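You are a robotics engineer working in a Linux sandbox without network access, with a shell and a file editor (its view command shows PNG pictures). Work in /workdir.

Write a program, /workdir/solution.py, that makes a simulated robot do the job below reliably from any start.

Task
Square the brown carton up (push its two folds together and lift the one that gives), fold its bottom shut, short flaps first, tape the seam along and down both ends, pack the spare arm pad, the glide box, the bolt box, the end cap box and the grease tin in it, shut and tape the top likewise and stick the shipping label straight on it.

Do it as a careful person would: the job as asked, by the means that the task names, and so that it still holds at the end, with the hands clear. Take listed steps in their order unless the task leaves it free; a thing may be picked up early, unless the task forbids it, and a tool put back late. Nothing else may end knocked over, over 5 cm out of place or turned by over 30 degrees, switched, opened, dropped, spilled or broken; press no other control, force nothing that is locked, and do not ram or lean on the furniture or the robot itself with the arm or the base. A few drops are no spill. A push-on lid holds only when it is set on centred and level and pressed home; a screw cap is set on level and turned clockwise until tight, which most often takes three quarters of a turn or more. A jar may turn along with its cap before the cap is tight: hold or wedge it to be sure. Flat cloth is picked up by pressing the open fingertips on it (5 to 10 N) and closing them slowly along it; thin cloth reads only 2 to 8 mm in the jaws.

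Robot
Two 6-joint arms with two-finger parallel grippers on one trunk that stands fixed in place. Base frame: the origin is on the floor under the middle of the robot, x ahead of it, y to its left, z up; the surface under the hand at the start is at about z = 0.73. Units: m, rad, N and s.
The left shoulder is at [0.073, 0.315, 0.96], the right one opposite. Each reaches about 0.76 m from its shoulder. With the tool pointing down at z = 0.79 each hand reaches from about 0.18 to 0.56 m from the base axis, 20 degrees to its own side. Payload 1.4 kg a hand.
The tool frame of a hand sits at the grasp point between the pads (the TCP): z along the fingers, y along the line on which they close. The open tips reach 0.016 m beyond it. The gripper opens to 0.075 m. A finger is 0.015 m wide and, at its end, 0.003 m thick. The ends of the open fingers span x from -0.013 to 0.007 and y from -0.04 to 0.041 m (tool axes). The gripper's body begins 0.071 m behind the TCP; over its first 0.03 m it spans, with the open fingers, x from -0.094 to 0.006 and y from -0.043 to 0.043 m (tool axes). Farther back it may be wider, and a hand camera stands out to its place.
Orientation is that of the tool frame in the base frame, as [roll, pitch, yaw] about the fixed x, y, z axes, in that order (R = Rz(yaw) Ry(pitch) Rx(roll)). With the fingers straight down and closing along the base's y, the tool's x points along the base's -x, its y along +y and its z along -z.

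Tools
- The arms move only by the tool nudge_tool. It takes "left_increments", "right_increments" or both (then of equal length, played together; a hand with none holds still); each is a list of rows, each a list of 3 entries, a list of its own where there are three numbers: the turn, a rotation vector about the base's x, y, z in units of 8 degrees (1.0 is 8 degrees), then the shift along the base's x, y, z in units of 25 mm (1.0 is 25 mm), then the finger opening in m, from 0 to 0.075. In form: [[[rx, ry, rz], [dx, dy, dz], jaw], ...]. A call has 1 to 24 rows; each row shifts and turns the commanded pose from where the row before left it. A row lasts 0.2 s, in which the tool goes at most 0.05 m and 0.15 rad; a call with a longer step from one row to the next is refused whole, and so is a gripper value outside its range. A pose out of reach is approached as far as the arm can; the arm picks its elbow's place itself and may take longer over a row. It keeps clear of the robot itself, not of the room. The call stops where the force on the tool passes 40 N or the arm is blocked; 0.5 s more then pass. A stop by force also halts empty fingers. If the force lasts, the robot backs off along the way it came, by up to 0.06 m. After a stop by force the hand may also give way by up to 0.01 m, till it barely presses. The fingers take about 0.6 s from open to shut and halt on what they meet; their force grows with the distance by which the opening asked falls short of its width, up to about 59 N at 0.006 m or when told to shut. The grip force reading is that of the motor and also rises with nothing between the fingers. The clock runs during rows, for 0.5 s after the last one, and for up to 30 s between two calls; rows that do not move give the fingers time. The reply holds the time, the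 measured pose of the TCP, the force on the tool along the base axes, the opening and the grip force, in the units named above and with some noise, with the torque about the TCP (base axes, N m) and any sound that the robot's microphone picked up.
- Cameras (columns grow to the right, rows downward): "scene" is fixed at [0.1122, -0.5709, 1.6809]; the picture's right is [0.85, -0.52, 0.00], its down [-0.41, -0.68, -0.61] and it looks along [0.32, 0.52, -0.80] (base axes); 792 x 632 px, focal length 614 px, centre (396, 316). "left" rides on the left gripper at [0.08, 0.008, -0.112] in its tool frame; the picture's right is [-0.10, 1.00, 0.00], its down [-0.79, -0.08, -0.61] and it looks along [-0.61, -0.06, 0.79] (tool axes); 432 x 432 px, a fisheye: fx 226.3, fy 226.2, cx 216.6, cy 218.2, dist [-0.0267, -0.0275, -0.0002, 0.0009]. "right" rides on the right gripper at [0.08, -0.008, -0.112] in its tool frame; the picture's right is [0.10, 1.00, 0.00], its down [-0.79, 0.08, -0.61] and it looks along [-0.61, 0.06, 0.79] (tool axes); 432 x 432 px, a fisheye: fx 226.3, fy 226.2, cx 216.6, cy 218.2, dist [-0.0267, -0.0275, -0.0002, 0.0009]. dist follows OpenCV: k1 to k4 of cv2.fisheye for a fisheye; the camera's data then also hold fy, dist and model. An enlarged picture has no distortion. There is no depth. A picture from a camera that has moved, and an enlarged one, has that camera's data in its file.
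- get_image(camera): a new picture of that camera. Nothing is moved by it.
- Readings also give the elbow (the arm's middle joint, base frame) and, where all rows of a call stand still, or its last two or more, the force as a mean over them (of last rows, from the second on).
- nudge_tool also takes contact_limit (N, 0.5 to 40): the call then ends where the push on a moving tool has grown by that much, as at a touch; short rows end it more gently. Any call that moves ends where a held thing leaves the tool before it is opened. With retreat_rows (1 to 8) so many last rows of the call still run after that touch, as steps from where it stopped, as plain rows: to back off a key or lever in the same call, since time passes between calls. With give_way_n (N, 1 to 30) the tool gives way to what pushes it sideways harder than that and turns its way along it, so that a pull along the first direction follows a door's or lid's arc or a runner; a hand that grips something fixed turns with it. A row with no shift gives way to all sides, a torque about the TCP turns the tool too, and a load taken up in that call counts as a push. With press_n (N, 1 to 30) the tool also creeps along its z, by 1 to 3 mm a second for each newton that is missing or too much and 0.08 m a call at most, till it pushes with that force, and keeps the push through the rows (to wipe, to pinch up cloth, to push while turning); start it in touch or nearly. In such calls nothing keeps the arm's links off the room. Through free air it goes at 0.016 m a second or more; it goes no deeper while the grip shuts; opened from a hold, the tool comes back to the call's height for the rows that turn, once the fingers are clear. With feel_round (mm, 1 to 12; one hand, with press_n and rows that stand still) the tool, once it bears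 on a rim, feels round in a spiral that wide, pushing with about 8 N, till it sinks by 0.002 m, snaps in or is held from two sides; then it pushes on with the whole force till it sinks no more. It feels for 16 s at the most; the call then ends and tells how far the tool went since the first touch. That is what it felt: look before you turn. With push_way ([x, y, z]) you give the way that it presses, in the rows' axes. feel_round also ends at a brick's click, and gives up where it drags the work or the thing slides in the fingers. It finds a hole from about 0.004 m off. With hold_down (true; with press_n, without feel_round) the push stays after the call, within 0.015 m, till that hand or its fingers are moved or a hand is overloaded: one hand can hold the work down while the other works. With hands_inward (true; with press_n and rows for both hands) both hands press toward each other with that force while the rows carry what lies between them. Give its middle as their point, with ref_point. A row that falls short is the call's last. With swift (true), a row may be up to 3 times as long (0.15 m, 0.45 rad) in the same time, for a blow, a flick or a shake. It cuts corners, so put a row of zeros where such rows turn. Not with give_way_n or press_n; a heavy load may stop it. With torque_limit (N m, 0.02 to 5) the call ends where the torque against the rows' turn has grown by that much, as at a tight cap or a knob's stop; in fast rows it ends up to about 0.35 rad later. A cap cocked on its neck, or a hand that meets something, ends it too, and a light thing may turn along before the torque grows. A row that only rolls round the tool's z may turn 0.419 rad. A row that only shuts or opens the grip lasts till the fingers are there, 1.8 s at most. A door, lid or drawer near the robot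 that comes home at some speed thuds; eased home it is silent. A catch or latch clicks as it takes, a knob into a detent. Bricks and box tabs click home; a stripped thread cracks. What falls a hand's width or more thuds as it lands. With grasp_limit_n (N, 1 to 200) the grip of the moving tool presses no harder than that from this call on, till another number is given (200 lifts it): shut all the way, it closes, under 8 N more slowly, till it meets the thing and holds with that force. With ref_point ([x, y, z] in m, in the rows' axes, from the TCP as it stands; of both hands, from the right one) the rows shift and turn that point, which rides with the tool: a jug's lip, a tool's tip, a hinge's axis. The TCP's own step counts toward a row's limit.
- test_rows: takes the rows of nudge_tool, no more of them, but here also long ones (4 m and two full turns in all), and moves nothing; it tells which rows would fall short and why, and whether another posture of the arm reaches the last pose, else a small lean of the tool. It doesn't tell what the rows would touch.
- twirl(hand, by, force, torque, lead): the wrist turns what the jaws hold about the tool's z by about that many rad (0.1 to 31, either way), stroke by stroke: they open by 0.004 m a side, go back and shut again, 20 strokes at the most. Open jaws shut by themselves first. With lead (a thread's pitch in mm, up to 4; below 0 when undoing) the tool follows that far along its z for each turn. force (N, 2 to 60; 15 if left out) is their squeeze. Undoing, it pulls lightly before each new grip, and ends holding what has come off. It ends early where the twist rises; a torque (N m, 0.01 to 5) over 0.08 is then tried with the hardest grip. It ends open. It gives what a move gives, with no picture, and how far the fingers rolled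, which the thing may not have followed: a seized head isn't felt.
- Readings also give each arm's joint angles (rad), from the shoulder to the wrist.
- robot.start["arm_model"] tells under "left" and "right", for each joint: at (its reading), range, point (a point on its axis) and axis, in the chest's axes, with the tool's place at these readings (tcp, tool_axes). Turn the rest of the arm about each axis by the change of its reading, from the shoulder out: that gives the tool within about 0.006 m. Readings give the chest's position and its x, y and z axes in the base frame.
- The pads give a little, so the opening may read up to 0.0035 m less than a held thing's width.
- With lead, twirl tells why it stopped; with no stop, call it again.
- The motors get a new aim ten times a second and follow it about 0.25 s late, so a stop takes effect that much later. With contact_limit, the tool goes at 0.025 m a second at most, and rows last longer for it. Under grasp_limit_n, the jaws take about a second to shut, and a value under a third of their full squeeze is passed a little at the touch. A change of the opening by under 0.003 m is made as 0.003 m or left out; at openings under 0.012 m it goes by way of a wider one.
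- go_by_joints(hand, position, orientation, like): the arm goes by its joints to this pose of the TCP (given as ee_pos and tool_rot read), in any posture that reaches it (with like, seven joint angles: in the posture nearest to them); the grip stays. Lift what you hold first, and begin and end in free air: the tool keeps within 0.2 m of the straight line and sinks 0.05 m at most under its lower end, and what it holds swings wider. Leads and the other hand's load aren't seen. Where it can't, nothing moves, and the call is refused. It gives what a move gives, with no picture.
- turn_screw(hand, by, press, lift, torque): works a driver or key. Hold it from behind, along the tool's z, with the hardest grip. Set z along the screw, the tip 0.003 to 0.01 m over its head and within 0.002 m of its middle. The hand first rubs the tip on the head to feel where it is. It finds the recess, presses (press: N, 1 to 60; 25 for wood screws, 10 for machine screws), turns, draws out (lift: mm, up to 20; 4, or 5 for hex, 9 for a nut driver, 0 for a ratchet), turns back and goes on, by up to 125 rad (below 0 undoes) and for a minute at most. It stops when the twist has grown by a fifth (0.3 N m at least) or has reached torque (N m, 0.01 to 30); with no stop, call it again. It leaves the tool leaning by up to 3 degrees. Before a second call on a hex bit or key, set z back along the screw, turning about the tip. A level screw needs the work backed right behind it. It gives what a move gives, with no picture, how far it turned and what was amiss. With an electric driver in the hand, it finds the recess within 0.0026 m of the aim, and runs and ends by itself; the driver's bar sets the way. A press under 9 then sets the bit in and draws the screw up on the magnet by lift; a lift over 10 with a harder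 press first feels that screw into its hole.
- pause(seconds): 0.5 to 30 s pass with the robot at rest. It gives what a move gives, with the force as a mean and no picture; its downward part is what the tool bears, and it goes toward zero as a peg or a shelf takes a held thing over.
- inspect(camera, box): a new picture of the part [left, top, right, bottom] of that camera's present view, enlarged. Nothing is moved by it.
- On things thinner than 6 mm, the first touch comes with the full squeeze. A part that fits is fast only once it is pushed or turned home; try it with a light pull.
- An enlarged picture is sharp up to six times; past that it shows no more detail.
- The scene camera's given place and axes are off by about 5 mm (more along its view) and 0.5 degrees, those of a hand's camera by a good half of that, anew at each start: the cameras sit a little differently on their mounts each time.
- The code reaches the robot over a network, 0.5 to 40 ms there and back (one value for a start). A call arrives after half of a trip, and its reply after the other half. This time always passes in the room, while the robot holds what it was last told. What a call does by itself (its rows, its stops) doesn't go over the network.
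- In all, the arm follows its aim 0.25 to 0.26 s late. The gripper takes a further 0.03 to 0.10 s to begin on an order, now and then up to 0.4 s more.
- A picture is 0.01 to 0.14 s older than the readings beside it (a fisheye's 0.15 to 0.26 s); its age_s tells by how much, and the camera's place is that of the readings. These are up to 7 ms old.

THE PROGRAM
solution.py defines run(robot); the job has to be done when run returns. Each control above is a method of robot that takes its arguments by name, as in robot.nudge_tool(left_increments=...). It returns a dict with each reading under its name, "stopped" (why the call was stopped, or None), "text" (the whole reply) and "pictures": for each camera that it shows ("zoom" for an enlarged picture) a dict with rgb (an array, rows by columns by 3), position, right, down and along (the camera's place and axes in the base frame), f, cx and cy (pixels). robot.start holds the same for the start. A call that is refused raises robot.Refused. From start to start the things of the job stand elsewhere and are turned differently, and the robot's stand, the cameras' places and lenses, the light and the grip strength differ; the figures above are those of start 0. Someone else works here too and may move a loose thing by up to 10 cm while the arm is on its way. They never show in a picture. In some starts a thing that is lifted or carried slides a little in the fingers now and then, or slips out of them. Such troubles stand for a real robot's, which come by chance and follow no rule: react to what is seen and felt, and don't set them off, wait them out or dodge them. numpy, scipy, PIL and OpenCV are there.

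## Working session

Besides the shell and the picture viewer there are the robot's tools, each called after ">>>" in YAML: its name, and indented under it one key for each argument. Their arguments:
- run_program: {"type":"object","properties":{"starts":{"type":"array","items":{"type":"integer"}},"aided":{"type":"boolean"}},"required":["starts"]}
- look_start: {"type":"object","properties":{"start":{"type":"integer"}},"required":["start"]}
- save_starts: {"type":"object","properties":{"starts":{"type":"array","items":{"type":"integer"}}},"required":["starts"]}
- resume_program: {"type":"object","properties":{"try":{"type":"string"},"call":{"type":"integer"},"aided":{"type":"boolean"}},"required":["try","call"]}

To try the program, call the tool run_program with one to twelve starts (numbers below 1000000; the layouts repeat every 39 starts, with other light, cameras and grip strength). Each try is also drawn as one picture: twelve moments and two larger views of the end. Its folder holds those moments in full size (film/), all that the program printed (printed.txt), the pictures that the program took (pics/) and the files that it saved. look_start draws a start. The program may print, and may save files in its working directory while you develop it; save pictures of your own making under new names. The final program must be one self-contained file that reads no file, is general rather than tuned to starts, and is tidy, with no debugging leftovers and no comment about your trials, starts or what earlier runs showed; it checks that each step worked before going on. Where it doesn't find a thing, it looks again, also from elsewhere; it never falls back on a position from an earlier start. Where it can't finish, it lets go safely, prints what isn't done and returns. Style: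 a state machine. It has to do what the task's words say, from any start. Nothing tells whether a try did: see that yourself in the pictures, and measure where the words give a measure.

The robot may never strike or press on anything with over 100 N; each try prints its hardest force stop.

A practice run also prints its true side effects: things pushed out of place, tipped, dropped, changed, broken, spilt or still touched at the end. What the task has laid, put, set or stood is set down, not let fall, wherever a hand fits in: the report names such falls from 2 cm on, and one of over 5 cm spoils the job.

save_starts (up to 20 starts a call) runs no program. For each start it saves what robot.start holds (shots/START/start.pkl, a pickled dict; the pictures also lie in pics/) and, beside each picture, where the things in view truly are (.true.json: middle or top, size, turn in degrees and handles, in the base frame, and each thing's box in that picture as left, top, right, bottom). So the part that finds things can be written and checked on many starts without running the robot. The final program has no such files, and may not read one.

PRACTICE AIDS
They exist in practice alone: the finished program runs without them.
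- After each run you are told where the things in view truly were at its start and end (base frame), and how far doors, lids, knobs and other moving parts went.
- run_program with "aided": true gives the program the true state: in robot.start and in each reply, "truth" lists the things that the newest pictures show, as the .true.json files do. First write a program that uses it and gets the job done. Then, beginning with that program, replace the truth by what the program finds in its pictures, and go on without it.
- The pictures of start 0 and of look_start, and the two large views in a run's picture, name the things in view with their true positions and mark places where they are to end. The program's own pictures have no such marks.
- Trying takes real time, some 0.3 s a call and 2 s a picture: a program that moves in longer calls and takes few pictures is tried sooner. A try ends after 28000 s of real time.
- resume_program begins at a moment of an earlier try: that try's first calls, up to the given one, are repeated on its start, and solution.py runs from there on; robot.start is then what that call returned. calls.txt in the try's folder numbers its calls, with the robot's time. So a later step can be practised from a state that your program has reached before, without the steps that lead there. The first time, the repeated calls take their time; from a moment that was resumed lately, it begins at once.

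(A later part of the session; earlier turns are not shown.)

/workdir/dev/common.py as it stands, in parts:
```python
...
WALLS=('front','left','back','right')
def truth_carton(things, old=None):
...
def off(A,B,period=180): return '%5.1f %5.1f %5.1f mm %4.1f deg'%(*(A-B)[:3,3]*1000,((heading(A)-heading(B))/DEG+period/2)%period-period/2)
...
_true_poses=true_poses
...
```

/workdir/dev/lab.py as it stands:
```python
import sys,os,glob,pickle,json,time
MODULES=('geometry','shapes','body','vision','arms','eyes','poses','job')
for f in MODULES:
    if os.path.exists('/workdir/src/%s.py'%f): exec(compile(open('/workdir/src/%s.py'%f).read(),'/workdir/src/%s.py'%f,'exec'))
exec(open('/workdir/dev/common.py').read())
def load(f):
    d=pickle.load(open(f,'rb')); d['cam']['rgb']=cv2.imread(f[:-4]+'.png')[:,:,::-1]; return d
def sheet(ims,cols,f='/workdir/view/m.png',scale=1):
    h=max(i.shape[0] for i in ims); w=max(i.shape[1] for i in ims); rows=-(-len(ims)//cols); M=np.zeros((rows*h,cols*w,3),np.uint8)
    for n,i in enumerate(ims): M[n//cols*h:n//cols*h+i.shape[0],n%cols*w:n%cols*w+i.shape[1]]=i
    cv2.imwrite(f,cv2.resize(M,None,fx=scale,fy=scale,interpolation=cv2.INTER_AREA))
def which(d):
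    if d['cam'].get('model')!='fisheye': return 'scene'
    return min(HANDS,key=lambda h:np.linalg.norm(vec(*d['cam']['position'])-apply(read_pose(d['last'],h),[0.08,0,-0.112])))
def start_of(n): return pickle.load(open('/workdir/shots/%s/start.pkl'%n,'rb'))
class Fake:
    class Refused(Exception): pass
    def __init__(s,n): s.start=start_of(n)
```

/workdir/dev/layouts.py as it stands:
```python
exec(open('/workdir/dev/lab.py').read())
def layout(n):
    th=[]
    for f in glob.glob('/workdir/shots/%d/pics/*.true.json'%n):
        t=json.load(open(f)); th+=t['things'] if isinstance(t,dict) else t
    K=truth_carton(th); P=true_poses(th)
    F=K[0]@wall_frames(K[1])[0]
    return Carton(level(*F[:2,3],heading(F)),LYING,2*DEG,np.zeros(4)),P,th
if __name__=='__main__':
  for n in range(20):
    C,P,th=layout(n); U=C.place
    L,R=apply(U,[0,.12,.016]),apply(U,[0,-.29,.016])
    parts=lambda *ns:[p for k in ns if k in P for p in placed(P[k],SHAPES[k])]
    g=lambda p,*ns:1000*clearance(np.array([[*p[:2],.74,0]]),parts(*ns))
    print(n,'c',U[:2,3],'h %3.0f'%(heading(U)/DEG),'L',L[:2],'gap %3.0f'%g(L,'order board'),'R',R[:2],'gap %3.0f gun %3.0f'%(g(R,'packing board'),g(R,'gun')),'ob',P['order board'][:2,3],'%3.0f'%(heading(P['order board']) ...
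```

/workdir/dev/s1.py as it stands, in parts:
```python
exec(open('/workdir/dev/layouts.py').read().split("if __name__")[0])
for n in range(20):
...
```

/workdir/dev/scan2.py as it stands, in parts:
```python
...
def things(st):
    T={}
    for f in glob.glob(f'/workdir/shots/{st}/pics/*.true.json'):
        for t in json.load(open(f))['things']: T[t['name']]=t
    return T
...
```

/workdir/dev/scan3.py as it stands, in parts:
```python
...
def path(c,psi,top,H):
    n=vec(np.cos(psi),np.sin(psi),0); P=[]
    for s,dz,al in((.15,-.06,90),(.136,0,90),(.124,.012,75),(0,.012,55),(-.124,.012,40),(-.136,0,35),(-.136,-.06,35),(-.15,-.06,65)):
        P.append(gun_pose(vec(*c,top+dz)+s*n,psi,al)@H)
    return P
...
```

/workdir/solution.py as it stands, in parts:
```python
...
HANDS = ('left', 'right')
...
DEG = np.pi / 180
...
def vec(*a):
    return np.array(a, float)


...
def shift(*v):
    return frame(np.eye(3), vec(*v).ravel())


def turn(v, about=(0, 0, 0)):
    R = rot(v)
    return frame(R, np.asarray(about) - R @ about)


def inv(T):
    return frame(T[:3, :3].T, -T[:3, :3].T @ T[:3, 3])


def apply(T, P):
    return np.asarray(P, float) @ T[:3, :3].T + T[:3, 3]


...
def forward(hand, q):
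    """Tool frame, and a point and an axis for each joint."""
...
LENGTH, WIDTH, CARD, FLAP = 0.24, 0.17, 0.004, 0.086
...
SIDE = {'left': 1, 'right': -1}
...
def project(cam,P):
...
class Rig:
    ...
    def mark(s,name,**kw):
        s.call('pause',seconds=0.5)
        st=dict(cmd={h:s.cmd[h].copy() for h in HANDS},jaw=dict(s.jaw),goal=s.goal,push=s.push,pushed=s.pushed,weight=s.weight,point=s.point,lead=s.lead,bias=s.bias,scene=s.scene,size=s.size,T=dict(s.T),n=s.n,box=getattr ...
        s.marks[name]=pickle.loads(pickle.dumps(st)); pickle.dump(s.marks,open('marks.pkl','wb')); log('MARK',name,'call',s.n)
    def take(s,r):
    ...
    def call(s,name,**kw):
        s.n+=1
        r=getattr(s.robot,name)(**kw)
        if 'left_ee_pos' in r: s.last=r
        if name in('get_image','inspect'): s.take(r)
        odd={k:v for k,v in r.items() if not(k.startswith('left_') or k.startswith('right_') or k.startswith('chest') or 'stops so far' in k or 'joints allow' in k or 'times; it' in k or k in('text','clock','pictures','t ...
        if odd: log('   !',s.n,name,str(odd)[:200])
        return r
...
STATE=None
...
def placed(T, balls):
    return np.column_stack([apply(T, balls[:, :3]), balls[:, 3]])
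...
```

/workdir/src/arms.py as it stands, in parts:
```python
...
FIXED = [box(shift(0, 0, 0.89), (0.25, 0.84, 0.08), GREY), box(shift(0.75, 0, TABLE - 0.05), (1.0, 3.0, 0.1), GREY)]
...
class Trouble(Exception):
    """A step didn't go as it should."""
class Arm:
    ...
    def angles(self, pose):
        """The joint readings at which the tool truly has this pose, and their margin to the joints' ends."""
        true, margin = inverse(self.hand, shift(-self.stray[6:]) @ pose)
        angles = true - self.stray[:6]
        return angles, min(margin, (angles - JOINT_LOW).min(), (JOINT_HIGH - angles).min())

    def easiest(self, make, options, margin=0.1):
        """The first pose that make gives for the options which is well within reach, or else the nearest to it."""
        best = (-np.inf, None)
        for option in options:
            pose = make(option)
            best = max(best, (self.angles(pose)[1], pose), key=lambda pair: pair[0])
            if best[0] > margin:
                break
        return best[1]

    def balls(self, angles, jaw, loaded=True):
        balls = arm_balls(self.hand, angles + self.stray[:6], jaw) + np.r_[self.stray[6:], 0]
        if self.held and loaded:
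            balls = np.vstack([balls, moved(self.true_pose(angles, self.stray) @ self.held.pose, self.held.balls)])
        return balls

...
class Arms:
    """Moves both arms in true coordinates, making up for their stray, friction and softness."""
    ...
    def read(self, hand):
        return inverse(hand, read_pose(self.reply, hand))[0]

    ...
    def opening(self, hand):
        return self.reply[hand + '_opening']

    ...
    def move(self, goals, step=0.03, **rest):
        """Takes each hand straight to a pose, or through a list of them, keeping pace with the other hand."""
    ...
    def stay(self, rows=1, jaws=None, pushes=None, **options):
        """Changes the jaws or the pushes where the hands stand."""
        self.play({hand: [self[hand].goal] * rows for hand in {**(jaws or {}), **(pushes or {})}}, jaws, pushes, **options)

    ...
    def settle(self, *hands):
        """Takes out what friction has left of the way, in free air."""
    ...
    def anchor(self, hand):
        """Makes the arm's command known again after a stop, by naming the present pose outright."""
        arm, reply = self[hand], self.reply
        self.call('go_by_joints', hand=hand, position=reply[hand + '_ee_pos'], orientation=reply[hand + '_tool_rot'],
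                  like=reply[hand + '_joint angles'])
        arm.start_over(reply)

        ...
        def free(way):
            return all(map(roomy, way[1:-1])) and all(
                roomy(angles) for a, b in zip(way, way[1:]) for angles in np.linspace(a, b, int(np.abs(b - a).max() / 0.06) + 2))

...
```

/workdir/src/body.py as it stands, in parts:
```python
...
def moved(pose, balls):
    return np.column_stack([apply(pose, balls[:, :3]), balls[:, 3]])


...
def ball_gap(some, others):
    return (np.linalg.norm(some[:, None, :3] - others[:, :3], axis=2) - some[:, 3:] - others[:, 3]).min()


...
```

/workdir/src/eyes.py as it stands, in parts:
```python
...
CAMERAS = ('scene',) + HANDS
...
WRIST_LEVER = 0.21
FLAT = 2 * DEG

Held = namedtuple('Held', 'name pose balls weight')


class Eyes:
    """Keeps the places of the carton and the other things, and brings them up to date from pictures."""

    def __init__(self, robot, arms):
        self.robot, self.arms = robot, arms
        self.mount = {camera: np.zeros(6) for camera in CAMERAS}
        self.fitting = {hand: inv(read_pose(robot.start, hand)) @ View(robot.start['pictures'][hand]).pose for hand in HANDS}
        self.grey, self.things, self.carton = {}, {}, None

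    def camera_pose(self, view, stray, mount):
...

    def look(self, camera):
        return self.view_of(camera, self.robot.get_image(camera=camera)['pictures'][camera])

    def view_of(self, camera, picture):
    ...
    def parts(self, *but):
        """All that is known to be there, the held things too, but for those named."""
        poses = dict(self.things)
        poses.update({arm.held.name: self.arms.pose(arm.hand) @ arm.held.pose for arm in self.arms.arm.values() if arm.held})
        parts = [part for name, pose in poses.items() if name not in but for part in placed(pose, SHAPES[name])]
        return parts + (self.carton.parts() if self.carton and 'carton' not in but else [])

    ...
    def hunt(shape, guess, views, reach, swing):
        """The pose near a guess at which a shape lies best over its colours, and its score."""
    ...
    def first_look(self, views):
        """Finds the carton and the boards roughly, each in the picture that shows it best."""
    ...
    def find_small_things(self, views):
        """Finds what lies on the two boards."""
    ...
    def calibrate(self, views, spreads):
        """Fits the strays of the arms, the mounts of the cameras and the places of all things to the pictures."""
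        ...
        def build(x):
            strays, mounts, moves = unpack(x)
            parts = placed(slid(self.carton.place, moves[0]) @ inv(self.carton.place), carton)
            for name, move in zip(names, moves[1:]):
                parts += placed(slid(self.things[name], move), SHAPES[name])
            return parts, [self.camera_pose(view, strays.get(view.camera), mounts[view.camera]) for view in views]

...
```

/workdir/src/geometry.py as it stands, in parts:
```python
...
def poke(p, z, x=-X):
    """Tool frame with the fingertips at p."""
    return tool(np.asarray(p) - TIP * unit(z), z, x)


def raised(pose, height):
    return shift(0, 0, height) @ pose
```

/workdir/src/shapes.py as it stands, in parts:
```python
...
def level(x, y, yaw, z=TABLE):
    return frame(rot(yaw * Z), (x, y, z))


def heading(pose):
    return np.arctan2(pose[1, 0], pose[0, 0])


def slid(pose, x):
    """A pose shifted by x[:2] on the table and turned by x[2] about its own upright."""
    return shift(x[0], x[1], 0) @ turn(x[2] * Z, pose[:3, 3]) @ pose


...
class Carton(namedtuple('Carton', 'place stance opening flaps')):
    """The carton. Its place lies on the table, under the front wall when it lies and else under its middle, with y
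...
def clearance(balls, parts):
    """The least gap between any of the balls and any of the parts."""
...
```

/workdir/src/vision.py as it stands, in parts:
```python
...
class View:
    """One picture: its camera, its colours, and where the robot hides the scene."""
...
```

```bash
cd /workdir; python3 - <<'E'
import re
p='/workdir/src/eyes.py'; s=open(p).read()
s=s.replace('''    def look(self, camera):
        return self.view_of(camera, self.robot.get_image(camera=camera)['pictures'][camera])
''','''    def look(self, *cameras):
        return [self.view_of(camera, self.robot.get_image(camera=camera)['pictures'][camera]) for camera in cameras]

    def overlook(self, point, radius):
        """The fixed camera's enlarged picture of what lies round a point."""
        size = vec(*self.scene.free.shape[::-1])
        half = np.minimum(radius * self.scene.focal / np.linalg.norm(point - self.scene.pose[:3, 3]), size / 2 - 1)
        middle = np.clip(self.scene.project(point)[0], half, size - half)
        corners = np.r_[middle - half, middle + half].astype(int).tolist()
        return [self.view_of('scene', self.robot.inspect(camera='scene', box=corners)['pictures']['zoom'])]
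''')
s=s.replace('''        self.grey, self.things, self.carton = {}, {}, None
''','''        self.scene = View(robot.start['pictures']['scene'])
        self.grey, self.things, self.carton = {}, {}, None
''')
s+='''
    def fit_carton(self, guess, views, opening, flaps):
        """The carton near a guess that agrees best with the pictures; opening and flaps tell how unsure those are."""
        def carton(x):
            return Carton(slid(guess.place, x), guess.stance, guess.opening + x[3], guess.flaps + x[4:])

        sigma = np.r_[0.02, 0.02, 0.1, opening, np.ones(4) * flaps] + 1e-5
        x, _, met = fit(lambda x: (carton(x).parts(), [view.pose for view in views]), np.zeros(8), sigma, views,
                        self.parts('carton'), SPREADS)
        return carton(x), met

    def find_carton(self, views, guesses=None, opening=0.0, flaps=0.02):
        """Brings the carton up to date, looking farther round if it isn't where it was thought to be."""
        guesses = guesses or [self.carton]
        found = [self.fit_carton(guess, views, opening, flaps) for guess in guesses]
        if max(met for _, met in found) < WELL_MET:
            for guess in guesses:
                place, _ = self.hunt(placed(inv(guess.place), guess.parts()), guess.place, views, 0.13, 0.8)
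                found.append(self.fit_carton(guess._replace(place=place), views, opening, flaps))
        carton, met = max(found, key=lambda pair: pair[1])
        note('carton', met=[m for _, m in found], carton=carton, views=views)  # dev
        if met < BARELY_MET:
            raise Trouble("can't make out the carton")
        self.carton = carton
        return carton
'''
s=s.replace("FLAT = 2 * DEG\n","FLAT = 2 * DEG\nSPREADS = (12, 9, 6, 4, 3, 2, 1.5, 1.3)\nWELL_MET, BARELY_MET = 0.45, 0.25\n")
open(p,'w').write(s)
p='/workdir/src/arms.py'; s=open(p).read()
old=s[s.index('    def easiest('):s.index('    def balls(')]
s=s.replace(old,'''    def margin(self, poses):
        """The least margin to the joints' ends of a pose or a list of them."""
        return min(self.angles(pose)[1] for pose in np.reshape(poses, (-1, 4, 4)))

    def easiest(self, make, options, margin=0.1):
        """The first option for which make gives poses well within reach, or else the one nearest to that."""
        return max(options, key=lambda option: min(self.margin(make(option)), margin))

''')
open(p,'w').write(s)
E
cat > src/poses.py <<'E'


# ---------------------------------------------------------------- where the hands go

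LEFT_FOLD, RIGHT_FOLD = LENGTH / 2, -LENGTH / 2 - WIDTH
# Views for matching arms and cameras: the fingertips from the carton's middle, forward lean, inward tilt, roll.
SURVEY = (((-0.03, 0.17, 0.045), 10, 30, 0), ((0.0, 0.13, 0.12), 20, 40, 85), ((0.0, 0.26, 0.16), 10, -15, -70),
          ((-0.06, 0.14, 0.17), 55, 10, 20), ((-0.02, 0.33, 0.15), 10, 0, 10))


def slanted(hand, place, point, lean, tilt, camera=-X):
    """Fingertips at a point of a place, pointing down, ahead by lean and toward the other hand by tilt (degrees)."""
    return place @ poke(point, (np.tan(lean * DEG), -SIDE[hand] * np.tan(tilt * DEG), -1), camera)


def park(hand):
    return slanted(hand, np.eye(4), (0.335, SIDE[hand] * 0.42, 0.985), 14, 6)


def survey_pose(hand, middle, view, more):
    (x, y, z), lean, tilt, roll = view
    pose = slanted(hand, level(min(middle[0], 0.44), middle[1], 0), (x, SIDE[hand] * y, z), lean + more, tilt)
    return pose @ turn(SIDE[hand] * roll * DEG * Z)


def right_fold(opening):
    """How far the right fold goes left and up as the lying carton opens (degrees)."""
    a = opening * DEG
    return WIDTH * vec(0, np.cos(FLAT) - np.cos(a), np.sin(a) - np.sin(FLAT)) - CARD * np.sin(a) * Y
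E
cat > src/job.py <<'E'


# ---------------------------------------------------------------- the job

LEANS = range(4, 60, 2)
TUBE_X = 0.5


class Job:
    """The states of the job: each does one step, checks it and names the next."""

    def __init__(self, robot):
        self.arms = Arms(robot)
        self.eyes = Eyes(robot, self.arms)

    def travel(self, goals, jaws=None, but=()):
        self.arms.travel(goals, self.eyes.parts(*but), jaws)

    def look_at_carton(self, *hands, **unsure):
        views = self.eyes.overlook(self.eyes.carton.middle()[:3, 3], 0.3) + self.eyes.look(*hands)
        return self.eyes.find_carton(views, **unsure)

    def corridor(self, x):
        """The place midway between the two boards at x, turned along them."""
        lines = []
        for name, side in (('order board', 1), ('packing board', -1)):
            board = self.eyes.things[name]
            slope = np.tan(heading(board))
            across = SHAPES[name][0].half[1] * np.hypot(1, slope)
            lines.append((board[1, 3] + slope * (x - board[0, 3]) - side * across, np.arctan(slope)))
        return level(x, *np.mean(lines, 0))

    def survey(self):
        """Finds everything, and learns from the same pictures how arms and cameras stray."""
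        arms, eyes = self.arms, self.eyes
        self.travel({hand: park(hand) for hand in HANDS})
        views = eyes.look(*CAMERAS)
        eyes.first_look(views)
        eyes.calibrate(views, (14, 10, 7, 5, 3))
        eyes.find_small_things(views)
        middle = eyes.carton.middle()[:3, 3]
        for view in SURVEY:
            goals = {}
            for hand in HANDS:
                more = arms[hand].easiest(lambda more: survey_pose(hand, middle, view, more), range(0, 50, 5))
                goals[hand] = survey_pose(hand, middle, view, more)
            self.travel(goals)
            views += eyes.look(*HANDS)
        self.travel({hand: park(hand) for hand in HANDS}, dict(left=0, right=0))
        met = eyes.calibrate(views, (10, 7, 5, 3))
        eyes.find_small_things(views[:3] + views[-2:])
        met = eyes.calibrate(views, (4, 3, 2, 1.5, 1.3))
        note('survey', met=met, views=views)  # dev
        if met < WELL_MET:
            raise Trouble("the pictures don't agree")
        return 'centre'

    def centre(self):
        """Drags the flat carton to the middle between the boards, where there is room at both folds."""
        arms = self.arms
        place = self.look_at_carton().place
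        goal = self.corridor(TUBE_X) @ shift(0, WIDTH / 2, 0)
        spots = dict(left=(-0.02, 0.07, 0.01), right=(-0.02, -0.13, 0.014))

        def tips(hand, place, height, lean):
            return slanted(hand, place, spots[hand] + height * Z, lean, 10)

        lean = {h: arms[h].easiest(lambda f: [tips(h, p, 0.04, f) for p in (place, goal)], LEANS) for h in HANDS}
        self.travel({h: tips(h, place, 0.04, lean[h]) for h in HANDS}, dict(left=0, right=0))
        place = self.look_at_carton(*HANDS).place
        arms.move({h: [tips(h, place, z, lean[h]) for z in (0.015, -0.002)] for h in HANDS}, 0.012)
        arms.stay(2, pushes={h: -4 * Z for h in HANDS})
        arms.move({h: tips(h, goal, -0.002, lean[h]) for h in HANDS}, 0.012)
        say('dragged')  # dev
        arms.stay(pushes={h: 0 * Z for h in HANDS}, rest=0)
        arms.move({h: raised(arms.pose(h), 0.05) for h in HANDS})
        self.eyes.carton = self.eyes.carton._replace(place=goal)
        return 'squeeze'

    def squeeze(self):
        """Pushes the folds together till the carton gives, and lifts the right one."""
        arms = self.arms
        place = self.eyes.carton.place @ shift(-0.03, 0, 0)
        tilt, toe = dict(left=33, right=VARIANT['tilt']), dict(left=8, right=VARIANT['toe'])

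        def tip(hand, y, z, lean=None):
            toed = place @ shift(0, y, 0) @ turn(SIDE[hand] * toe[hand] * DEG * Z)
            return slanted(hand, toed, z * Z, lean or leans[hand], tilt[hand])

        def at(hand):
            return apply(inv(place), arms.tip(hand))

        fold = dict(left=LEFT_FOLD, right=RIGHT_FOLD)
        leans = {h: arms[h].easiest(lambda f: tip(h, fold[h], 0.03, f), LEANS) for h in HANDS}
        self.travel({h: tip(h, fold[h] + SIDE[h] * 0.01, 0.035) for h in HANDS}, dict(left=0, right=0))
        place = self.look_at_carton(*HANDS).place @ shift(-0.03, 0, 0)
        arms.move({h: tip(h, fold[h] + SIDE[h] * 0.01, 0.02) for h in HANDS})
        arms.settle(*HANDS)
        arms.move({h: tip(h, fold[h] + SIDE[h] * 0.01, -0.004) for h in HANDS}, 0.008)
        floor = {h: at(h)[2] for h in HANDS}
        note('touch', left=at('left') * 1000, right=at('right') * 1000, leans=leans)  # dev
        arms.stay(pushes=dict(left=-3 * Z), rest=0)
        height = floor['right'] + VARIANT['height']
        arms.move(dict(right=[tip('right', RIGHT_FOLD - 0.016, height), tip('right', RIGHT_FOLD - 0.008, height)]), 0.005)
        arms.settle('right')
        note('ready', right=at('right') * 1000, over=(at('right')[2] - floor['right']) * 1000)  # dev
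        arms.move(dict(right=tip('right', RIGHT_FOLD + 0.009, height + 0.001)), 0.005)
        stop, grip = at('left'), at('right')
        note('clamp', left=stop * 1000, right=grip * 1000, span=(stop - grip)[1] * 1000)  # dev
        across = place[:3, 1]

        def press(force, openings, step=0.008):
            rights = []
            for a in openings:
                p = grip + right_fold(a) + 0.00033 * force * Y
                lean = max(leans['right'], arms['right'].easiest(lambda f: tip('right', p[1], p[2], f), LEANS))
                rights.append(tip('right', p[1], p[2], lean))
            arms.move(dict(left=tip('left', stop[1] - 0.00033 * force, stop[2] - 0.003), right=rights), step,
                      pushes=dict(left=-3 * Z - force * across, right=force * across))
            return np.linalg.norm(stop - grip) - np.linalg.norm(at('left') - at('right'))

        for force, opening in ((4, 2), (7, 3), (7, 11), (10, 11), (13, 11), (16, 11), (20, 11), (25, 12), (30, 12)):
            closer = press(force, [opening])
            opened = peek('f%d closer %.1f' % (force, closer * 1000))  # dev
            if closer > 0.012 + 0.001 * force:
                raise Trouble('a fingertip slipped off its fold')
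            if opened > 5:  # dev
                break  # dev
        for force, opening in ((0.8 * force, 16), (0.5 * force, 22), (5, 35)):
            closer = press(force, [opening])
        peek('gave closer %.1f' % (closer * 1000))  # dev
        if closer < 0.012:
            raise Trouble("the carton didn't give")
        press(2, range(40, 86, 5), 0.012)
        peek('upright')  # dev
        press(0, range(80, 20, -10), 0.025)
        peek('let down')  # dev
        return None


def run(robot):
    job, state = Job(robot), 'survey'
    job, state = spy(job, state)  # dev
    while state:
        try:
            state = getattr(job, state)()
            state = mark(state)  # dev
        except Trouble as trouble:
            print(state, trouble)
            peek('trouble')  # dev
            return
E
cat > dev/spy.py <<'E'

# ---------------------------------------------------------------- dev only
import pickle, time, base64
np.set_printoptions(precision=1, suppress=True, linewidth=200)
class Spy:
    def __init__(s, robot):
        s.robot, s.start, s.Refused, s.n, s.truth, s.shots = robot, robot.start, robot.Refused, 0, {}, []
        s.log = open('log.txt', 'w'); s.box = None; s.gauge = np.eye(4); s.marks = {}; s.clock = 0
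        s.take(robot.start)
    def take(s, r):
        s.now = r.get('truth') or []
        for t in s.now: s.truth[t['name']] = t
        if s.now: s.box = truth_carton(s.now, s.box)
    def __getattr__(s, name):
        def call(**kw):
            s.n += 1; r = getattr(s.robot, name)(**kw); s.clock = r.get('clock', s.clock)
            if name in ('get_image', 'inspect'): s.take(r)
            odd = {k: v for k, v in r.items() if not (k.startswith(('left_', 'right_', 'chest')) or 'stops so far' in k or 'joints allow' in k or 'times; it' in k or k in ('text', 'clock', 'pictures', 'truth', 'taken', 'arm_model')) and v is not None}
            if odd and not QUIET(odd): log('   !', name, str(odd)[:170])
            return r
        return call
QUIET = lambda odd: False
def log(*a): print(SPY.n, *a, file=SPY.log, flush=True)
def fmt(v):
    if isinstance(v, float): return '%.2f' % v
    if isinstance(v, (list, tuple)): return '[' + ' '.join(map(fmt, v)) + ']'
    if isinstance(v, dict): return '{' + ' '.join(k[:1] + ':' + fmt(x) for k, x in v.items()) + '}'
    return ' '.join(str(v).split())
def true_text():
    if not SPY.box: return ''
    K, th, fl = SPY.box; K = SPY.gauge @ K
    ends = ['/'.join('%.0f' % fl[w, e] if (w, e) in fl else '?' for w in WALLS) for e in (-1, 1)]
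    return 'T[%.3f %.3f %.3f] a[%.2f %.2f %.2f] b%.0f tilt %.0f open %.1f bot %s top %s' % (*K[:3, 3], *K[:3, 0], np.arctan2(-K[0, 1], K[1, 1]) / DEG, np.arcsin(K[2, 1]) / DEG, th / DEG, *ends)
def state_of():
    j = SPY.job; plain = lambda o: {k: v for k, v in o.__dict__.items() if k not in ('robot', 'arms', 'eyes', 'arm', 'scene', 'reply', 'held', 'carton')}
    return dict(job=plain(j), eyes=plain(j.eyes), arms={h: plain(j.arms[h]) for h in HANDS}, held={h: j.arms[h].held and tuple(j.arms[h].held) for h in HANDS},
                carton=j.eyes.carton and tuple(j.eyes.carton), n=SPY.n, gauge=SPY.gauge, box=SPY.box, truth=SPY.truth, reply={k: v for k, v in j.arms.reply.items() if k not in ('pictures', 'text', 'truth')})
def restore(j, st):
    j.__dict__.update(st['job']); j.eyes.__dict__.update(st['eyes']); j.eyes.carton = st['carton'] and Carton(*st['carton'])
    for h in HANDS: j.arms[h].__dict__.update(st['arms'][h]); j.arms[h].held = st['held'][h] and Held(*st['held'][h])
def note(tag, views=None, carton=None, thing=None, **kw):
    text = ' '.join(k + ' ' + fmt(v) for k, v in kw.items())
    if tag == 'survey' and SPY.box:
        E = SPY.job.eyes; SPY.gauge = E.carton.middle() @ inv(SPY.box[0]); SPY.gauge = slid(np.eye(4), (*SPY.gauge[:2, 3], heading(SPY.gauge)))
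        text += ' gauge ' + off(E.carton.middle(), SPY.box[0]); P = _true_poses(SPY.truth.values())
        text += ''.join(' | %s %.0f %.0f %.0f' % (n[:5], *((E.things[n] - SPY.gauge @ P[n])[:2, 3] * 1000), 0 if 'tin' in n else ((heading(E.things[n]) - heading(SPY.gauge @ P[n])) / DEG + 90) % 180 - 90) for n in P)
    if carton:
        M = carton.middle(); text += ' at %.3f %.3f %.0f open %.0f flaps %s' % (*carton.place[:2, 3], heading(carton.place) / DEG, carton.opening / DEG, '/'.join('%.0f' % a for a in carton.flaps / DEG))
        if SPY.box:
            K = SPY.gauge @ SPY.box[0]; text += ' err %s %.1f ' % (fmt((M - K)[:3, 3] * 1000), ((np.arctan2(M[1, 1], M[0, 1]) - np.arctan2(K[1, 1], K[0, 1])) / DEG + 90) % 180 - 90) + true_text()[true_text().index('tilt'):]
    if thing:
        name, pose = thing; P = _true_poses(SPY.truth.values()); text += ' ' + name + ' at %.3f %.3f %.3f %.0f' % (*pose[:3, 3], heading(pose) / DEG) + (' err ' + fmt(off(pose, SPY.gauge @ P[name])) if name in P else '')
    log(tag, text)
    if views:
        pickle.dump(dict(state=state_of(), found=carton and tuple(carton), thing=thing, views=[(v.camera, v.call, v.meta, v.reply) for v in views]), open('n%04d_%s.pkl' % (SPY.n, tag.replace(' ', '_')), 'wb'))
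def say(tag, *hands):
    A = SPY.job.arms
    for h in hands or HANDS:
        T, C = A.pose(h), A[h].goal
        log('  ', tag, h[0], 'dp', fmt(((T - C)[:3, 3] * 1000).round().astype(int)), 'F', fmt(A.force(h)), 'jaw %.1f' % (1000 * A.opening(h)))
def peek(tag, radius=0.27):
    E = SPY.job.eyes
    if not SPY.box: log('  ', tag); return 0
    E.overlook(SPY.box[0][:3, 3], radius); log('  ', tag, true_text(), 'F', *[fmt(SPY.job.arms.force(h).round().astype(int)) for h in HANDS]); return SPY.box[1] / DEG
def mark(state):
    SPY.marks[state] = pickle.loads(pickle.dumps(dict(state_of(), state=state))); pickle.dump(SPY.marks, open('marks.pkl', 'wb')); log('== %s t=%.0f' % (state, SPY.clock))
    return None if state == STOP else state
_view_of = Eyes.view_of
def view_of(self, camera, picture):
    v = _view_of(self, camera, picture); v.call = SPY.n; v.meta = {k: x for k, x in picture.items() if k != 'rgb'}
    v.reply = {k: x for k, x in self.arms.reply.items() if k.startswith(('left_', 'right_'))}; return v
Eyes.view_of = view_of
def spy(job, state):
    global SPY
    SPY = Spy(job.arms.robot); SPY.job = job; job.arms.robot = job.eyes.robot = SPY
    if STATE:
        restore(job, STATE); SPY.n, SPY.gauge, SPY.box, state = STATE['n'], STATE['gauge'], STATE['box'], STATE['state']; SPY.truth = dict(STATE['truth'], **SPY.truth)
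    return job, state
E
cat > dev/build.py <<'E'
"""build.py final | build.py [stop=STATE] [resume=RUN:STATE] [NAME=python] [extra=file]"""
import sys,glob,pickle,base64,os
R='/workdir/'; args=dict(a.split('=',1) for a in sys.argv[1:] if '=' in a)
src=''.join(open(R+'src/%s.py'%f).read() for f in('head','geometry','shapes','body','vision','arms','eyes','poses','job') if os.path.exists(R+'src/%s.py'%f))
if 'final' in sys.argv: src=''.join(l for l in src.splitlines(True) if not l.rstrip().endswith('# dev'))
else:
    src+=open(R+'dev/common.py').read()+open(R+'dev/spy.py').read()+'STOP=%r\nSTATE=None\n'%args.pop('stop',None)
    if 'resume' in args:
        run,name=args.pop('resume').split(':'); run=glob.glob(R+'runs/%s*'%run)[0]; st=pickle.load(open(run+'/marks.pkl','rb'))[name]
        src+='STATE=pickle.loads(base64.b64decode(%r))\n'%base64.b64encode(pickle.dumps(st)); print('resume',os.path.basename(run),'call',st['n'])
    if 'extra' in args: src+=open(args.pop('extra')).read()
    src+=''.join('%s=%s\n'%kv for kv in args.items())
compile(src,'solution.py','exec'); open(R+'solution.py','w').write(src)
E
cat >> dev/lab.py <<'E'
def note(*a,**k): pass
say=peek=note
E
cat > dev/dry.py <<'E'
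"""dry run of job states on a saved layout with a perfect fake robot and perfect eyes; reports reach margins and clearances"""
exec(open('/workdir/dev/layouts.py').read().split("if __name__")[0])
class Ideal:
    class Refused(Exception): pass
    def __init__(s,n): s.start=start_of(n); s.calls=0; s.rows=0
    def reply(s):
        r={'stopped':None}
        for h in HANDS:
            a=s.arms[h]; T=forward(h,a.angles(a.goal)[0])[0]
            r[h+'_ee_pos']=T[:3,3]; r[h+'_tool_rot']=Rotation.from_matrix(T[:3,:3]).as_euler('xyz'); r[h+'_opening']=a.jaw; r[h+'_joint angles']=0
        return r
    def nudge_tool(s,**k): s.calls+=1; s.rows+=len(next(iter(k.values()))); return s.reply()
    def pause(s,**k): return s.reply()
    go_by_joints=pause
def dry(n):
    C,P,th=layout(n); r=Ideal(n); j=Job(r); r.arms=j.arms; j.eyes.things=dict(P); j.eyes.carton=C
    j.eyes.look=lambda *c:[]; j.eyes.overlook=lambda *a:[]; j.eyes.first_look=j.eyes.find_small_things=lambda v:0; j.eyes.calibrate=lambda *a:1
    def find(views,guesses=None,**k):
        if guesses: j.eyes.carton=guesses[0]
        return j.eyes.carton
    j.eyes.find_carton=find
    play=j.arms.play; j.worst={}; j.tag=''
    def watch(paths,jaws=None,*a,**k):
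        A=j.arms; n=max(map(len,paths.values())); line=sys._getframe(1)
        while 'job.py' not in line.f_code.co_filename or line.f_code.co_name=='travel': line=line.f_back
        around=j.eyes.parts('carton',*[x.held.name for x in A.arm.values() if x.held],*j.ignore)
        for i in range(n):
            T={h:paths[h][min(i,len(paths[h])-1)] if h in paths else A[h].goal for h in HANDS}; q={h:A[h].angles(T[h]) for h in HANDS}
            jw={h:np.atleast_1d((jaws or {}).get(h,A[h].jaw)) for h in HANDS}; jw={h:v[min(i,len(v)-1)] for h,v in jw.items()}
            B={h:A[h].balls(q[h][0],jw[h]) for h in HANDS}; w={}
            for h in HANDS:
                w['reach '+h[0]]=q[h][1]; w['around '+h[0]]=clearance(B[h][UPPER_BALLS:],around); w['trunk '+h[0]]=clearance(B[h][UPPER_BALLS:],FIXED[:1])
                w['table '+h[0]]=clearance(B[h][UPPER_BALLS:ARM_BALLS+len(PALM)],FIXED[1:2]); w['self '+h[0]]=ball_gap(B[h][:UPPER_BALLS],B[h][ARM_BALLS:])
            w['arms']=ball_gap(B['left'],B['right'])
            for key,v in w.items():
                if v<j.worst.get(key,(9,))[0]: j.worst[key]=(v,line.f_lineno)
        return play(paths,jaws,*a,**k)
    j.arms.play=watch; j.ignore=()
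    return j
def report(j,n,state):
    bad={k:v for k,v in j.worst.items() if v[0]<(0.04 if 'reach' in k else 0.004)}; j.worst={}
    if bad: print(n,state,'; '.join('%s %.3f@%d'%(k,*v) for k,v in bad.items()))
def go(n,states):
    j=dry(n)
    for st in states:
        try: getattr(j,st)()
        except Trouble as t: print(n,st,'TROUBLE',t)
        report(j,n,st)
    return j
E
cat > dev/d1.py <<'E'
exec(open('/workdir/dev/dry.py').read())
VARIANT=dict(tilt=22,toe=8,height=0.0083); peek=lambda *a:0
for n in range(20):
    t=time.time(); j=go(n,['survey','centre','squeeze'])
print(j.arms.robot.calls,j.arms.robot.rows,time.time()-t)
E
python3 dev/d1.py
```

```text
0 squeeze around l -0.001@118; around r -0.008@99
1 squeeze around l 0.004@118; around r -0.011@104
2 squeeze around r -0.028@99
3 squeeze around l -0.006@118; around r -0.000@99
4 squeeze around l -0.002@118; around r -0.014@99
5 squeeze around r -0.008@99
6 squeeze around l -0.006@118; around r -0.019@104
7 squeeze around r -0.011@99
8 squeeze around l -0.007@118; around r -0.007@104
9 squeeze around l -0.011@99; around r -0.008@104
10 squeeze around l -0.002@118; around r -0.007@99
11 squeeze around l -0.003@118; around r -0.020@104
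12 squeeze around l -0.008@118; around r -0.033@104
13 squeeze around l 0.001@118; around r -0.010@104
14 squeeze around l 0.001@118; around r -0.007@99
15 squeeze around l -0.001@118
16 squeeze around l -0.004@118
17 squeeze around l -0.001@118; around r -0.007@99
18 squeeze around r -0.011@104
19 squeeze around l -0.001@118; around r -0.000@104
33 260 1.2526636123657227
```

```bash
cd /workdir; python3 - <<'E'
p='/workdir/dev/dry.py'; s=open(p).read()
s=s.replace("def dry(n):","""def fine(jaw):
    zs=np.linspace(0.016,-0.07,12); far=np.interp(-zs,-FINGER[:,0],FINGER[:,1]); th=np.interp(-zs,-FINGER[:,0],FINGER[:,2])
    return np.array([(x,sd*(jaw/2+k*t),z,0) for z,f,t in zip(zs,far,th) for x in np.linspace(f,0.006,4) for sd in(-1,1) for k in(0,1)])
def dry(n):""")
s=s.replace("w['around '+h[0]]=clearance(B[h][UPPER_BALLS:],around);","w['around '+h[0]]=clearance(np.vstack([B[h][UPPER_BALLS:ARM_BALLS+len(PALM)],moved(T[h],fine(jw[h])),B[h][ARM_BALLS+len(PALM)+2*len(FINGER_BALLS):]]),around);")
open(p,'w').write(s)
E
cat > dev/d1.py <<'E'
exec(open('/workdir/dev/dry.py').read())
peek=lambda *a:0
for VARIANT in (dict(tilt=0,toe=0,height=0.001),dict(tilt=16,toe=4,height=0.0085)):
  for n in range(20):
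    t=time.time(); j=go(n,['survey','centre','squeeze'])
  print(j.arms.robot.calls,j.arms.robot.rows,time.time()-t)
E
python3 dev/d1.py
```

```text
0 squeeze around l -0.001@118
1 squeeze around l 0.004@118
2 squeeze around l 0.004@118; around r -0.018@104
3 squeeze around l -0.006@118
4 squeeze around l -0.002@118; around r -0.002@104
5 squeeze around l 0.002@118
6 squeeze around l -0.010@99; around r -0.011@104
7 survey around r 0.003@47
7 squeeze around l -0.002@118; around r 0.000@104
8 squeeze around l -0.007@118; around r 0.000@104
9 squeeze around l -0.015@118; around r 0.000@104
10 squeeze around l -0.002@118
11 squeeze around l -0.005@118; around r -0.010@104
12 squeeze around l -0.011@118; around r -0.018@104
13 squeeze around l -0.000@118
14 squeeze around l 0.001@118
15 squeeze around l -0.001@118
16 squeeze around l -0.004@118
17 squeeze around l -0.001@118
18 squeeze around l 0.001@118
19 squeeze around l -0.003@118
33 257 1.584970235824585
0 squeeze around l -0.001@118; around r -0.005@99
1 squeeze around l 0.004@118; around r -0.010@104
2 squeeze around l 0.004@118; around r -0.022@104
3 squeeze around l -0.006@118; around r 0.000@104
4 squeeze around l -0.002@118; around r -0.013@99
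5 squeeze around l 0.002@118; around r -0.008@104
6 squeeze around l -0.010@99; around r -0.019@99
7 survey around r 0.003@47
7 squeeze around l -0.002@118; around r -0.012@104
8 squeeze around l -0.007@118; around r 0.000@104
9 squeeze around l -0.015@118; around r -0.007@104
10 squeeze around l -0.002@118; around r -0.005@99
11 squeeze around l -0.005@118; around r -0.020@99
12 squeeze around l -0.011@118; around r -0.023@104
13 squeeze around l -0.000@118; around r -0.009@104
14 squeeze around l 0.001@118; around r -0.005@99
15 squeeze around l -0.001@118
16 squeeze around l -0.004@118
17 squeeze around l -0.001@118; around r -0.003@99
18 squeeze around l 0.001@118; around r -0.008@104
19 squeeze around l -0.003@118
33 259 1.6364014148712158
```

```bash
cd /workdir; sed -i 's/dict(left=33, right=VARIANT/dict(left=30, right=VARIANT/' src/job.py; python3 dev/build.py "VARIANT=dict(tilt=16,toe=4,height=0.0085)"; cat > dev/l <<'E'
#!/bin/bash
# l n [width] [grep]: logs of the last n runs
for r in $(ls -d /workdir/runs/* | grep "/$(ls /workdir/runs | tail -1 | cut -c1-3)" | grep -E "start(${1:-.*})$"); do echo "## $(basename $r)"; grep -E "${3:-.}" $r/log.txt | cut -c1-${2:-200}; done
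E
```

```text
(no output)
```

>>> run_program:
  starts: [15,16,17]
  aided: true

```text
start 15: the program ran to its end; ended at 68 s after 46 calls; force stops 0; side effects: spares carton is still touched; picture: runs/062_start15/film.png
truly, at the start (base frame, m): spare arm pad middle [0.636, 0.457, 0.754], turned -97.0 degrees; brown carton inside top [0.448, 0.167, 0.818], turned -86.0 degrees; glide box middle [0.432, 0.523, 0.761], turned -97.0 degrees; bolt box middle [0.527, 0.516, 0.757], turned -97.0 degrees; end cap box middle [0.42, 0.429, 0.759], turned -7.0 degrees; grease tin middle [0.525, 0.42, 0.757], turned -97.0 degrees; shipping label middle [0.586, -0.362, 0.817], turned -89.0 degrees; brown carton back bottom flap middle [0.412, -0.006, 0.742], turned to 0.0 degrees (shut 90.0, open 0.0); brown carton right bottom flap middle [0.418, -0.041, 0.735], turned to -0.0 degrees (shut 90.0, open 0.0); brown carton front bottom flap middle [0.399, 0.164, 0.732], turned to 0.0 degrees (shut 90.0, open 0.0); brown carton left bottom flap middle [0.4, 0.199, 0.739], turned to 0.0 degrees (shut 90.0, open 0.0); brown carton back wall middle [0.505, 0.001, 0.742], turned to 178.0 degrees (shut 90.0, open 0.0); brown carton right wall middle [0.508, -0.034, 0.735], turned to 2.0 degrees (shut 90.0, open 0.0); order board middle [0.541, 0.469, 0.736], turned -97.0 degrees; brown carton left wall middle [0.49, 0.206, 0.739], turned to 2.0 degrees (shut 90.0, open 0.0); brown carton back top flap middle [0.599, 0.009, 0.742], turned to 0.0 degrees (shut 90.0, open 0.0)
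truly, at the end (base frame, m): brown carton middle [0.505, 0.191, 0.732], turned -90.0 degrees; spare arm pad middle [0.636, 0.457, 0.754], turned -97.0 degrees; brown carton inside top [0.46, 0.191, 0.818], turned -90.0 degrees; glide box middle [0.432, 0.523, 0.761], turned -97.0 degrees; bolt box middle [0.527, 0.516, 0.757], turned -97.0 degrees; end cap box middle [0.42, 0.429, 0.759], turned -7.0 degrees; grease tin middle [0.525, 0.42, 0.757], turned -97.0 degrees; shipping label middle [0.586, -0.362, 0.817], turned -89.0 degrees; brown carton right wall middle [0.506, -0.014, 0.735], turned to 2.0 degrees (shut 90.0, open 0.0); brown carton right bottom flap middle [0.416, -0.014, 0.735], turned to -0.0 degrees (shut 90.0, open 0.0); brown carton left wall middle [0.505, 0.226, 0.739], turned to 2.0 degrees (shut 90.0, open 0.0); brown carton left bottom flap middle [0.415, 0.226, 0.739], turned to 0.0 degrees (shut 90.0, open 0.0); brown carton back wall middle [0.506, 0.021, 0.742], turned to 178.0 degrees (shut 90.0, open 0.0); brown carton back bottom flap middle [0.412, 0.021, 0.742], turned to 0.0 degrees (shut 90.0, open 0.0); brown carton front bottom flap middle [0.411, 0.191, 0.732], turned to 0.0 degrees (shut 90.0, open 0.0); brown carton right top flap middle [0.596, -0.013, 0.735], turned to -0.0 degrees (shut 90.0, open 0.0)
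truly, parts that move: brown carton back bottom flap turns from 90 (shut) to 0 (open) degrees: 0 at the start, 0 to 0 on the way, 0 at the end; brown carton right bottom flap turns from 90 (shut) to 0 (open) degrees: -0 at the start, -0 to -0 on the way, -0 at the end; brown carton front bottom flap turns from 90 (shut) to 0 (open) degrees: 0 at the start, 0 to 0 on the way, 0 at the end; brown carton left bottom flap turns from 90 (shut) to 0 (open) degrees: 0 at the start, 0 to 0 on the way, 0 at the end; brown carton back wall turns from 90 (shut) to 0 (open) degrees: 178 at the start, 178 to 178 on the way, 178 at the end; brown carton right wall turns from 90 (shut) to 0 (open) degrees: 2 at the start, 2 to 2 on the way, 2 at the end; brown carton left wall turns from 90 (shut) to 0 (open) degrees: 2 at the start, 2 to 2 on the way, 2 at the end; brown carton back top flap turns from 90 (shut) to 0 (open) degrees: 0 at the start, 0 to 0 on the way, 0 at the end
squeeze a fingertip slipped off its fold

start 16: the program ran to its end; ended at 86 s after 61 calls; force stops 0; side effects: none; picture: runs/062_start16/film.png
truly, at the start (base frame, m): brown carton middle [0.509, 0.004, 0.732], turned -103.0 degrees; spare arm pad middle [0.727, 0.26, 0.754], turned -100.0 degrees; brown carton inside top [0.465, 0.014, 0.818], turned -103.0 degrees; glide box middle [0.528, 0.337, 0.761], turned -100.0 degrees; bolt box middle [0.622, 0.325, 0.757], turned -100.0 degrees; end cap box middle [0.511, 0.243, 0.759], turned -10.0 degrees; grease tin middle [0.615, 0.23, 0.757], turned -100.0 degrees; shipping label middle [0.588, -0.559, 0.817], turned -88.0 degrees; brown carton back bottom flap middle [0.379, -0.14, 0.742], turned to 0.0 degrees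 (shut 90.0, open 0.0); brown carton right bottom flap middle [0.375, -0.175, 0.735], turned to -0.0 degrees (shut 90.0, open 0.0); brown carton front bottom flap middle [0.418, 0.025, 0.732], turned to 0.0 degrees (shut 90.0, open 0.0); brown carton left bottom flap middle [0.429, 0.058, 0.739], turned to 0.0 degrees (shut 90.0, open 0.0); teal work t-shirt middle [0.527, 0.572, 0.774], its own corners (two of the hem, then the upper outer ends) [[0.433, 0.564, 0.734], [0.538, 0.592, 0.732], [0.447, 0.444, 0.742], [0.458, 0.632, 0.731]], the middle of its top edge [0.638, 0.54, 0.734], 12% lying open; brown carton back wall middle [0.47, -0.162, 0.742], turned to 178.0 degrees (shut 90.0, open 0.0); brown carton right wall middle [0.462, -0.196, 0.735], turned to 2.0 degrees (shut 90.0, open 0.0); brown carton left wall middle [0.517, 0.038, 0.739], turned to 2.0 degrees (shut 90.0, open 0.0)
truly, at the end (base frame, m): brown carton middle [0.51, 0.011, 0.732], turned -105.0 degrees; spare arm pad middle [0.727, 0.26, 0.754], turned -100.0 degrees; brown carton inside top [0.467, 0.022, 0.818], turned -105.0 degrees; glide box middle [0.528, 0.337, 0.761], turned -100.0 degrees; bolt box middle [0.622, 0.325, 0.757], turned -100.0 degrees; end cap box middle [0.511, 0.243, 0.759], turned -10.0 degrees; grease tin middle [0.615, 0.23, 0.757], turned -100.0 degrees; shipping label middle [0.588, -0.559, 0.817], turned -88.0 degrees; brown carton left wall middle [0.521, 0.051, 0.766], turned to 20.8 degrees (shut 90.0, open 0.0); brown carton left bottom flap middle [0.434, 0.074, 0.766], turned to 0.0 degrees (shut 90.0, open 0.0); brown carton right wall middle [0.457, -0.182, 0.762], turned to 20.8 degrees (shut 90.0, open 0.0); brown carton back wall middle [0.468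, -0.143, 0.796], turned to 159.2 degrees (shut 90.0, open 0.0); brown carton right bottom flap middle [0.371, -0.159, 0.762], turned to -0.0 degrees (shut 90.0, open 0.0); brown carton back bottom flap middle [0.378, -0.118, 0.796], turned to 0.0 degrees (shut 90.0, open 0.0); brown carton front bottom flap middle [0.419, 0.035, 0.732], turned to 0.0 degrees (shut 90.0, open 0.0); brown carton right top flap middle [0.544, -0.206, 0.762], turned to -0.0 degrees (shut 90.0, open 0.0)
truly, parts that move: brown carton back bottom flap turns from 90 (shut) to 0 (open) degrees: 0 at the start, 0 to 0 on the way, 0 at the end; brown carton right bottom flap turns from 90 (shut) to 0 (open) degrees: -0 at the start, -0 to -0 on the way, -0 at the end; brown carton front bottom flap turns from 90 (shut) to 0 (open) degrees: 0 at the start, 0 to 0 on the way, 0 at the end; brown carton left bottom flap turns from 90 (shut) to 0 (open) degrees: 0 at the start, 0 to 0 on the way, 0 at the end; brown carton back wall turns from 90 (shut) to 0 (open) degrees: 178 at the start, 96.2 to 178 on the way, 159.2 at the end; brown carton right wall turns from 90 (shut) to 0 (open) degrees: 2 at the start, 2 to 83.8 on the way, 20.8 at the end; brown carton left wall turns from 90 (shut) to 0 (open) degrees: 2 at the start, 2 to 83.8 on the way, 20.8 at the end; brown carton right top flap turns from 90 (shut) to 0 (open) degrees: -0 at the start, -0 to -0 on the way, -0 at the end

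start 17: the program ran to its end; ended at 86 s after 61 calls; force stops 0; side effects: spares carton is still touched; picture: runs/062_start17/film.png
truly, at the start (base frame, m): brown carton middle [0.442, 0.104, 0.732], turned -57.0 degrees; spare arm pad middle [0.597, 0.381, 0.754], turned -88.0 degrees; brown carton inside top [0.405, 0.08, 0.818], turned -57.0 degrees; glide box middle [0.386, 0.415, 0.761], turned -88.0 degrees; bolt box middle [0.481, 0.423, 0.757], turned -88.0 degrees; end cap box middle [0.389, 0.32, 0.759], turned 2.0 degrees; grease tin middle [0.494, 0.328, 0.757], turned -88.0 degrees; shipping label middle [0.515, -0.472, 0.817], turned -97.0 degrees; brown carton front bottom flap middle [0.364, 0.053, 0.732], turned to 0.0 degrees (shut 90.0, open 0.0); brown carton left bottom flap middle [0.348, 0.084, 0.739], turned to 0.0 degrees (shut 90.0, open 0.0); brown carton back bottom flap middle [0.456, -0.09, 0.742], turned to 0.0 degrees (shut 90.0, open 0.0); teal work t-shirt middle [0.477, 0.672, 0.774], its own corners (two of the hem, then the upper outer ends) [[0.383, 0.664, 0.734], [0.488, 0.692, 0.732], [0.397, 0.544, 0.742], [0.408, 0.732, 0.731]], the middle of its top edge [0.588, 0.64, 0.734], 12% lying open; brown carton right bottom flap middle [0.479, -0.117, 0.735], turned to -0.0 degrees (shut 90.0, open 0.0); brown carton left wall middle [0.423, 0.133, 0.739], turned to 2.0 degrees (shut 90.0, open 0.0); brown carton back wall middle [0.535, -0.038, 0.742], turned to 178.0 degrees (shut 90.0, open 0.0); brown carton left top flap middle [0.498, 0.183, 0.739], turned to 0.0 degrees (shut 90.0, open 0.0)
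truly, at the end (base frame, m): brown carton middle [0.496, 0.106, 0.732], turned -86.0 degrees; spare arm pad middle [0.597, 0.381, 0.754], turned -88.0 degrees; brown carton inside top [0.452, 0.103, 0.818], turned -86.0 degrees; glide box middle [0.386, 0.415, 0.761], turned -88.0 degrees; bolt box middle [0.481, 0.423, 0.757], turned -88.0 degrees; end cap box middle [0.389, 0.32, 0.759], turned 2.0 degrees; grease tin middle [0.494, 0.328, 0.757], turned -88.0 degrees; shipping label middle [0.515, -0.472, 0.817], turned -97.0 degrees; brown carton left wall middle [0.493, 0.147, 0.764], turned to 19.9 degrees (shut 90.0, open 0.0); brown carton left bottom flap middle [0.404, 0.14, 0.764], turned to 0.0 degrees (shut 90.0, open 0.0); brown carton right wall middle [0.512, -0.094, 0.761], turned to 19.9 degrees (shut 90.0, open 0.0); brown carton back wall middle [0.508, -0.053, 0.794], turned to 160.1 degrees (shut 90.0, open 0.0); brown carton right bottom flap middle [0.422, -0.101, 0.761], turned to -0.0 degrees (shut 90.0, open 0.0); brown carton front bottom flap middle [0.403, 0.099, 0.732], turned to 0.1 degrees (shut 90.0, open 0.0); brown carton back bottom flap middle [0.415, -0.06, 0.794], turned to 0.0 degrees (shut 90.0, open 0.0); brown carton right top flap middle [0.601, -0.087, 0.761], turned to -0.0 degrees (shut 90.0, open 0.0)
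truly, parts that move: brown carton front bottom flap turns from 90 (shut) to 0 (open) degrees: 0 at the start, 0 to 0.1 on the way, 0.1 at the end; brown carton left bottom flap turns from 90 (shut) to 0 (open) degrees: 0 at the start, 0 to 0 on the way, 0 at the end; brown carton back bottom flap turns from 90 (shut) to 0 (open) degrees: 0 at the start, 0 to 0 on the way, 0 at the end; brown carton right bottom flap turns from 90 (shut) to 0 (open) degrees: -0 at the start, -0 to -0 on the way, -0 at the end; brown carton left wall turns from 90 (shut) to 0 (open) degrees: 2 at the start, 2 to 79.9 on the way, 19.9 at the end; brown carton back wall turns from 90 (shut) to 0 (open) degrees: 178 at the start, 100.1 to 178 on the way, 160.1 at the end; brown carton left top flap turns from 90 (shut) to 0 (open) degrees: 0 at the start, 0 to 0 on the way, 0 at the end; brown carton front top flap turns from 90 (shut) to 0 (open) degrees: 0 at the start, 0 to 0 on the way, 0 at the end
```

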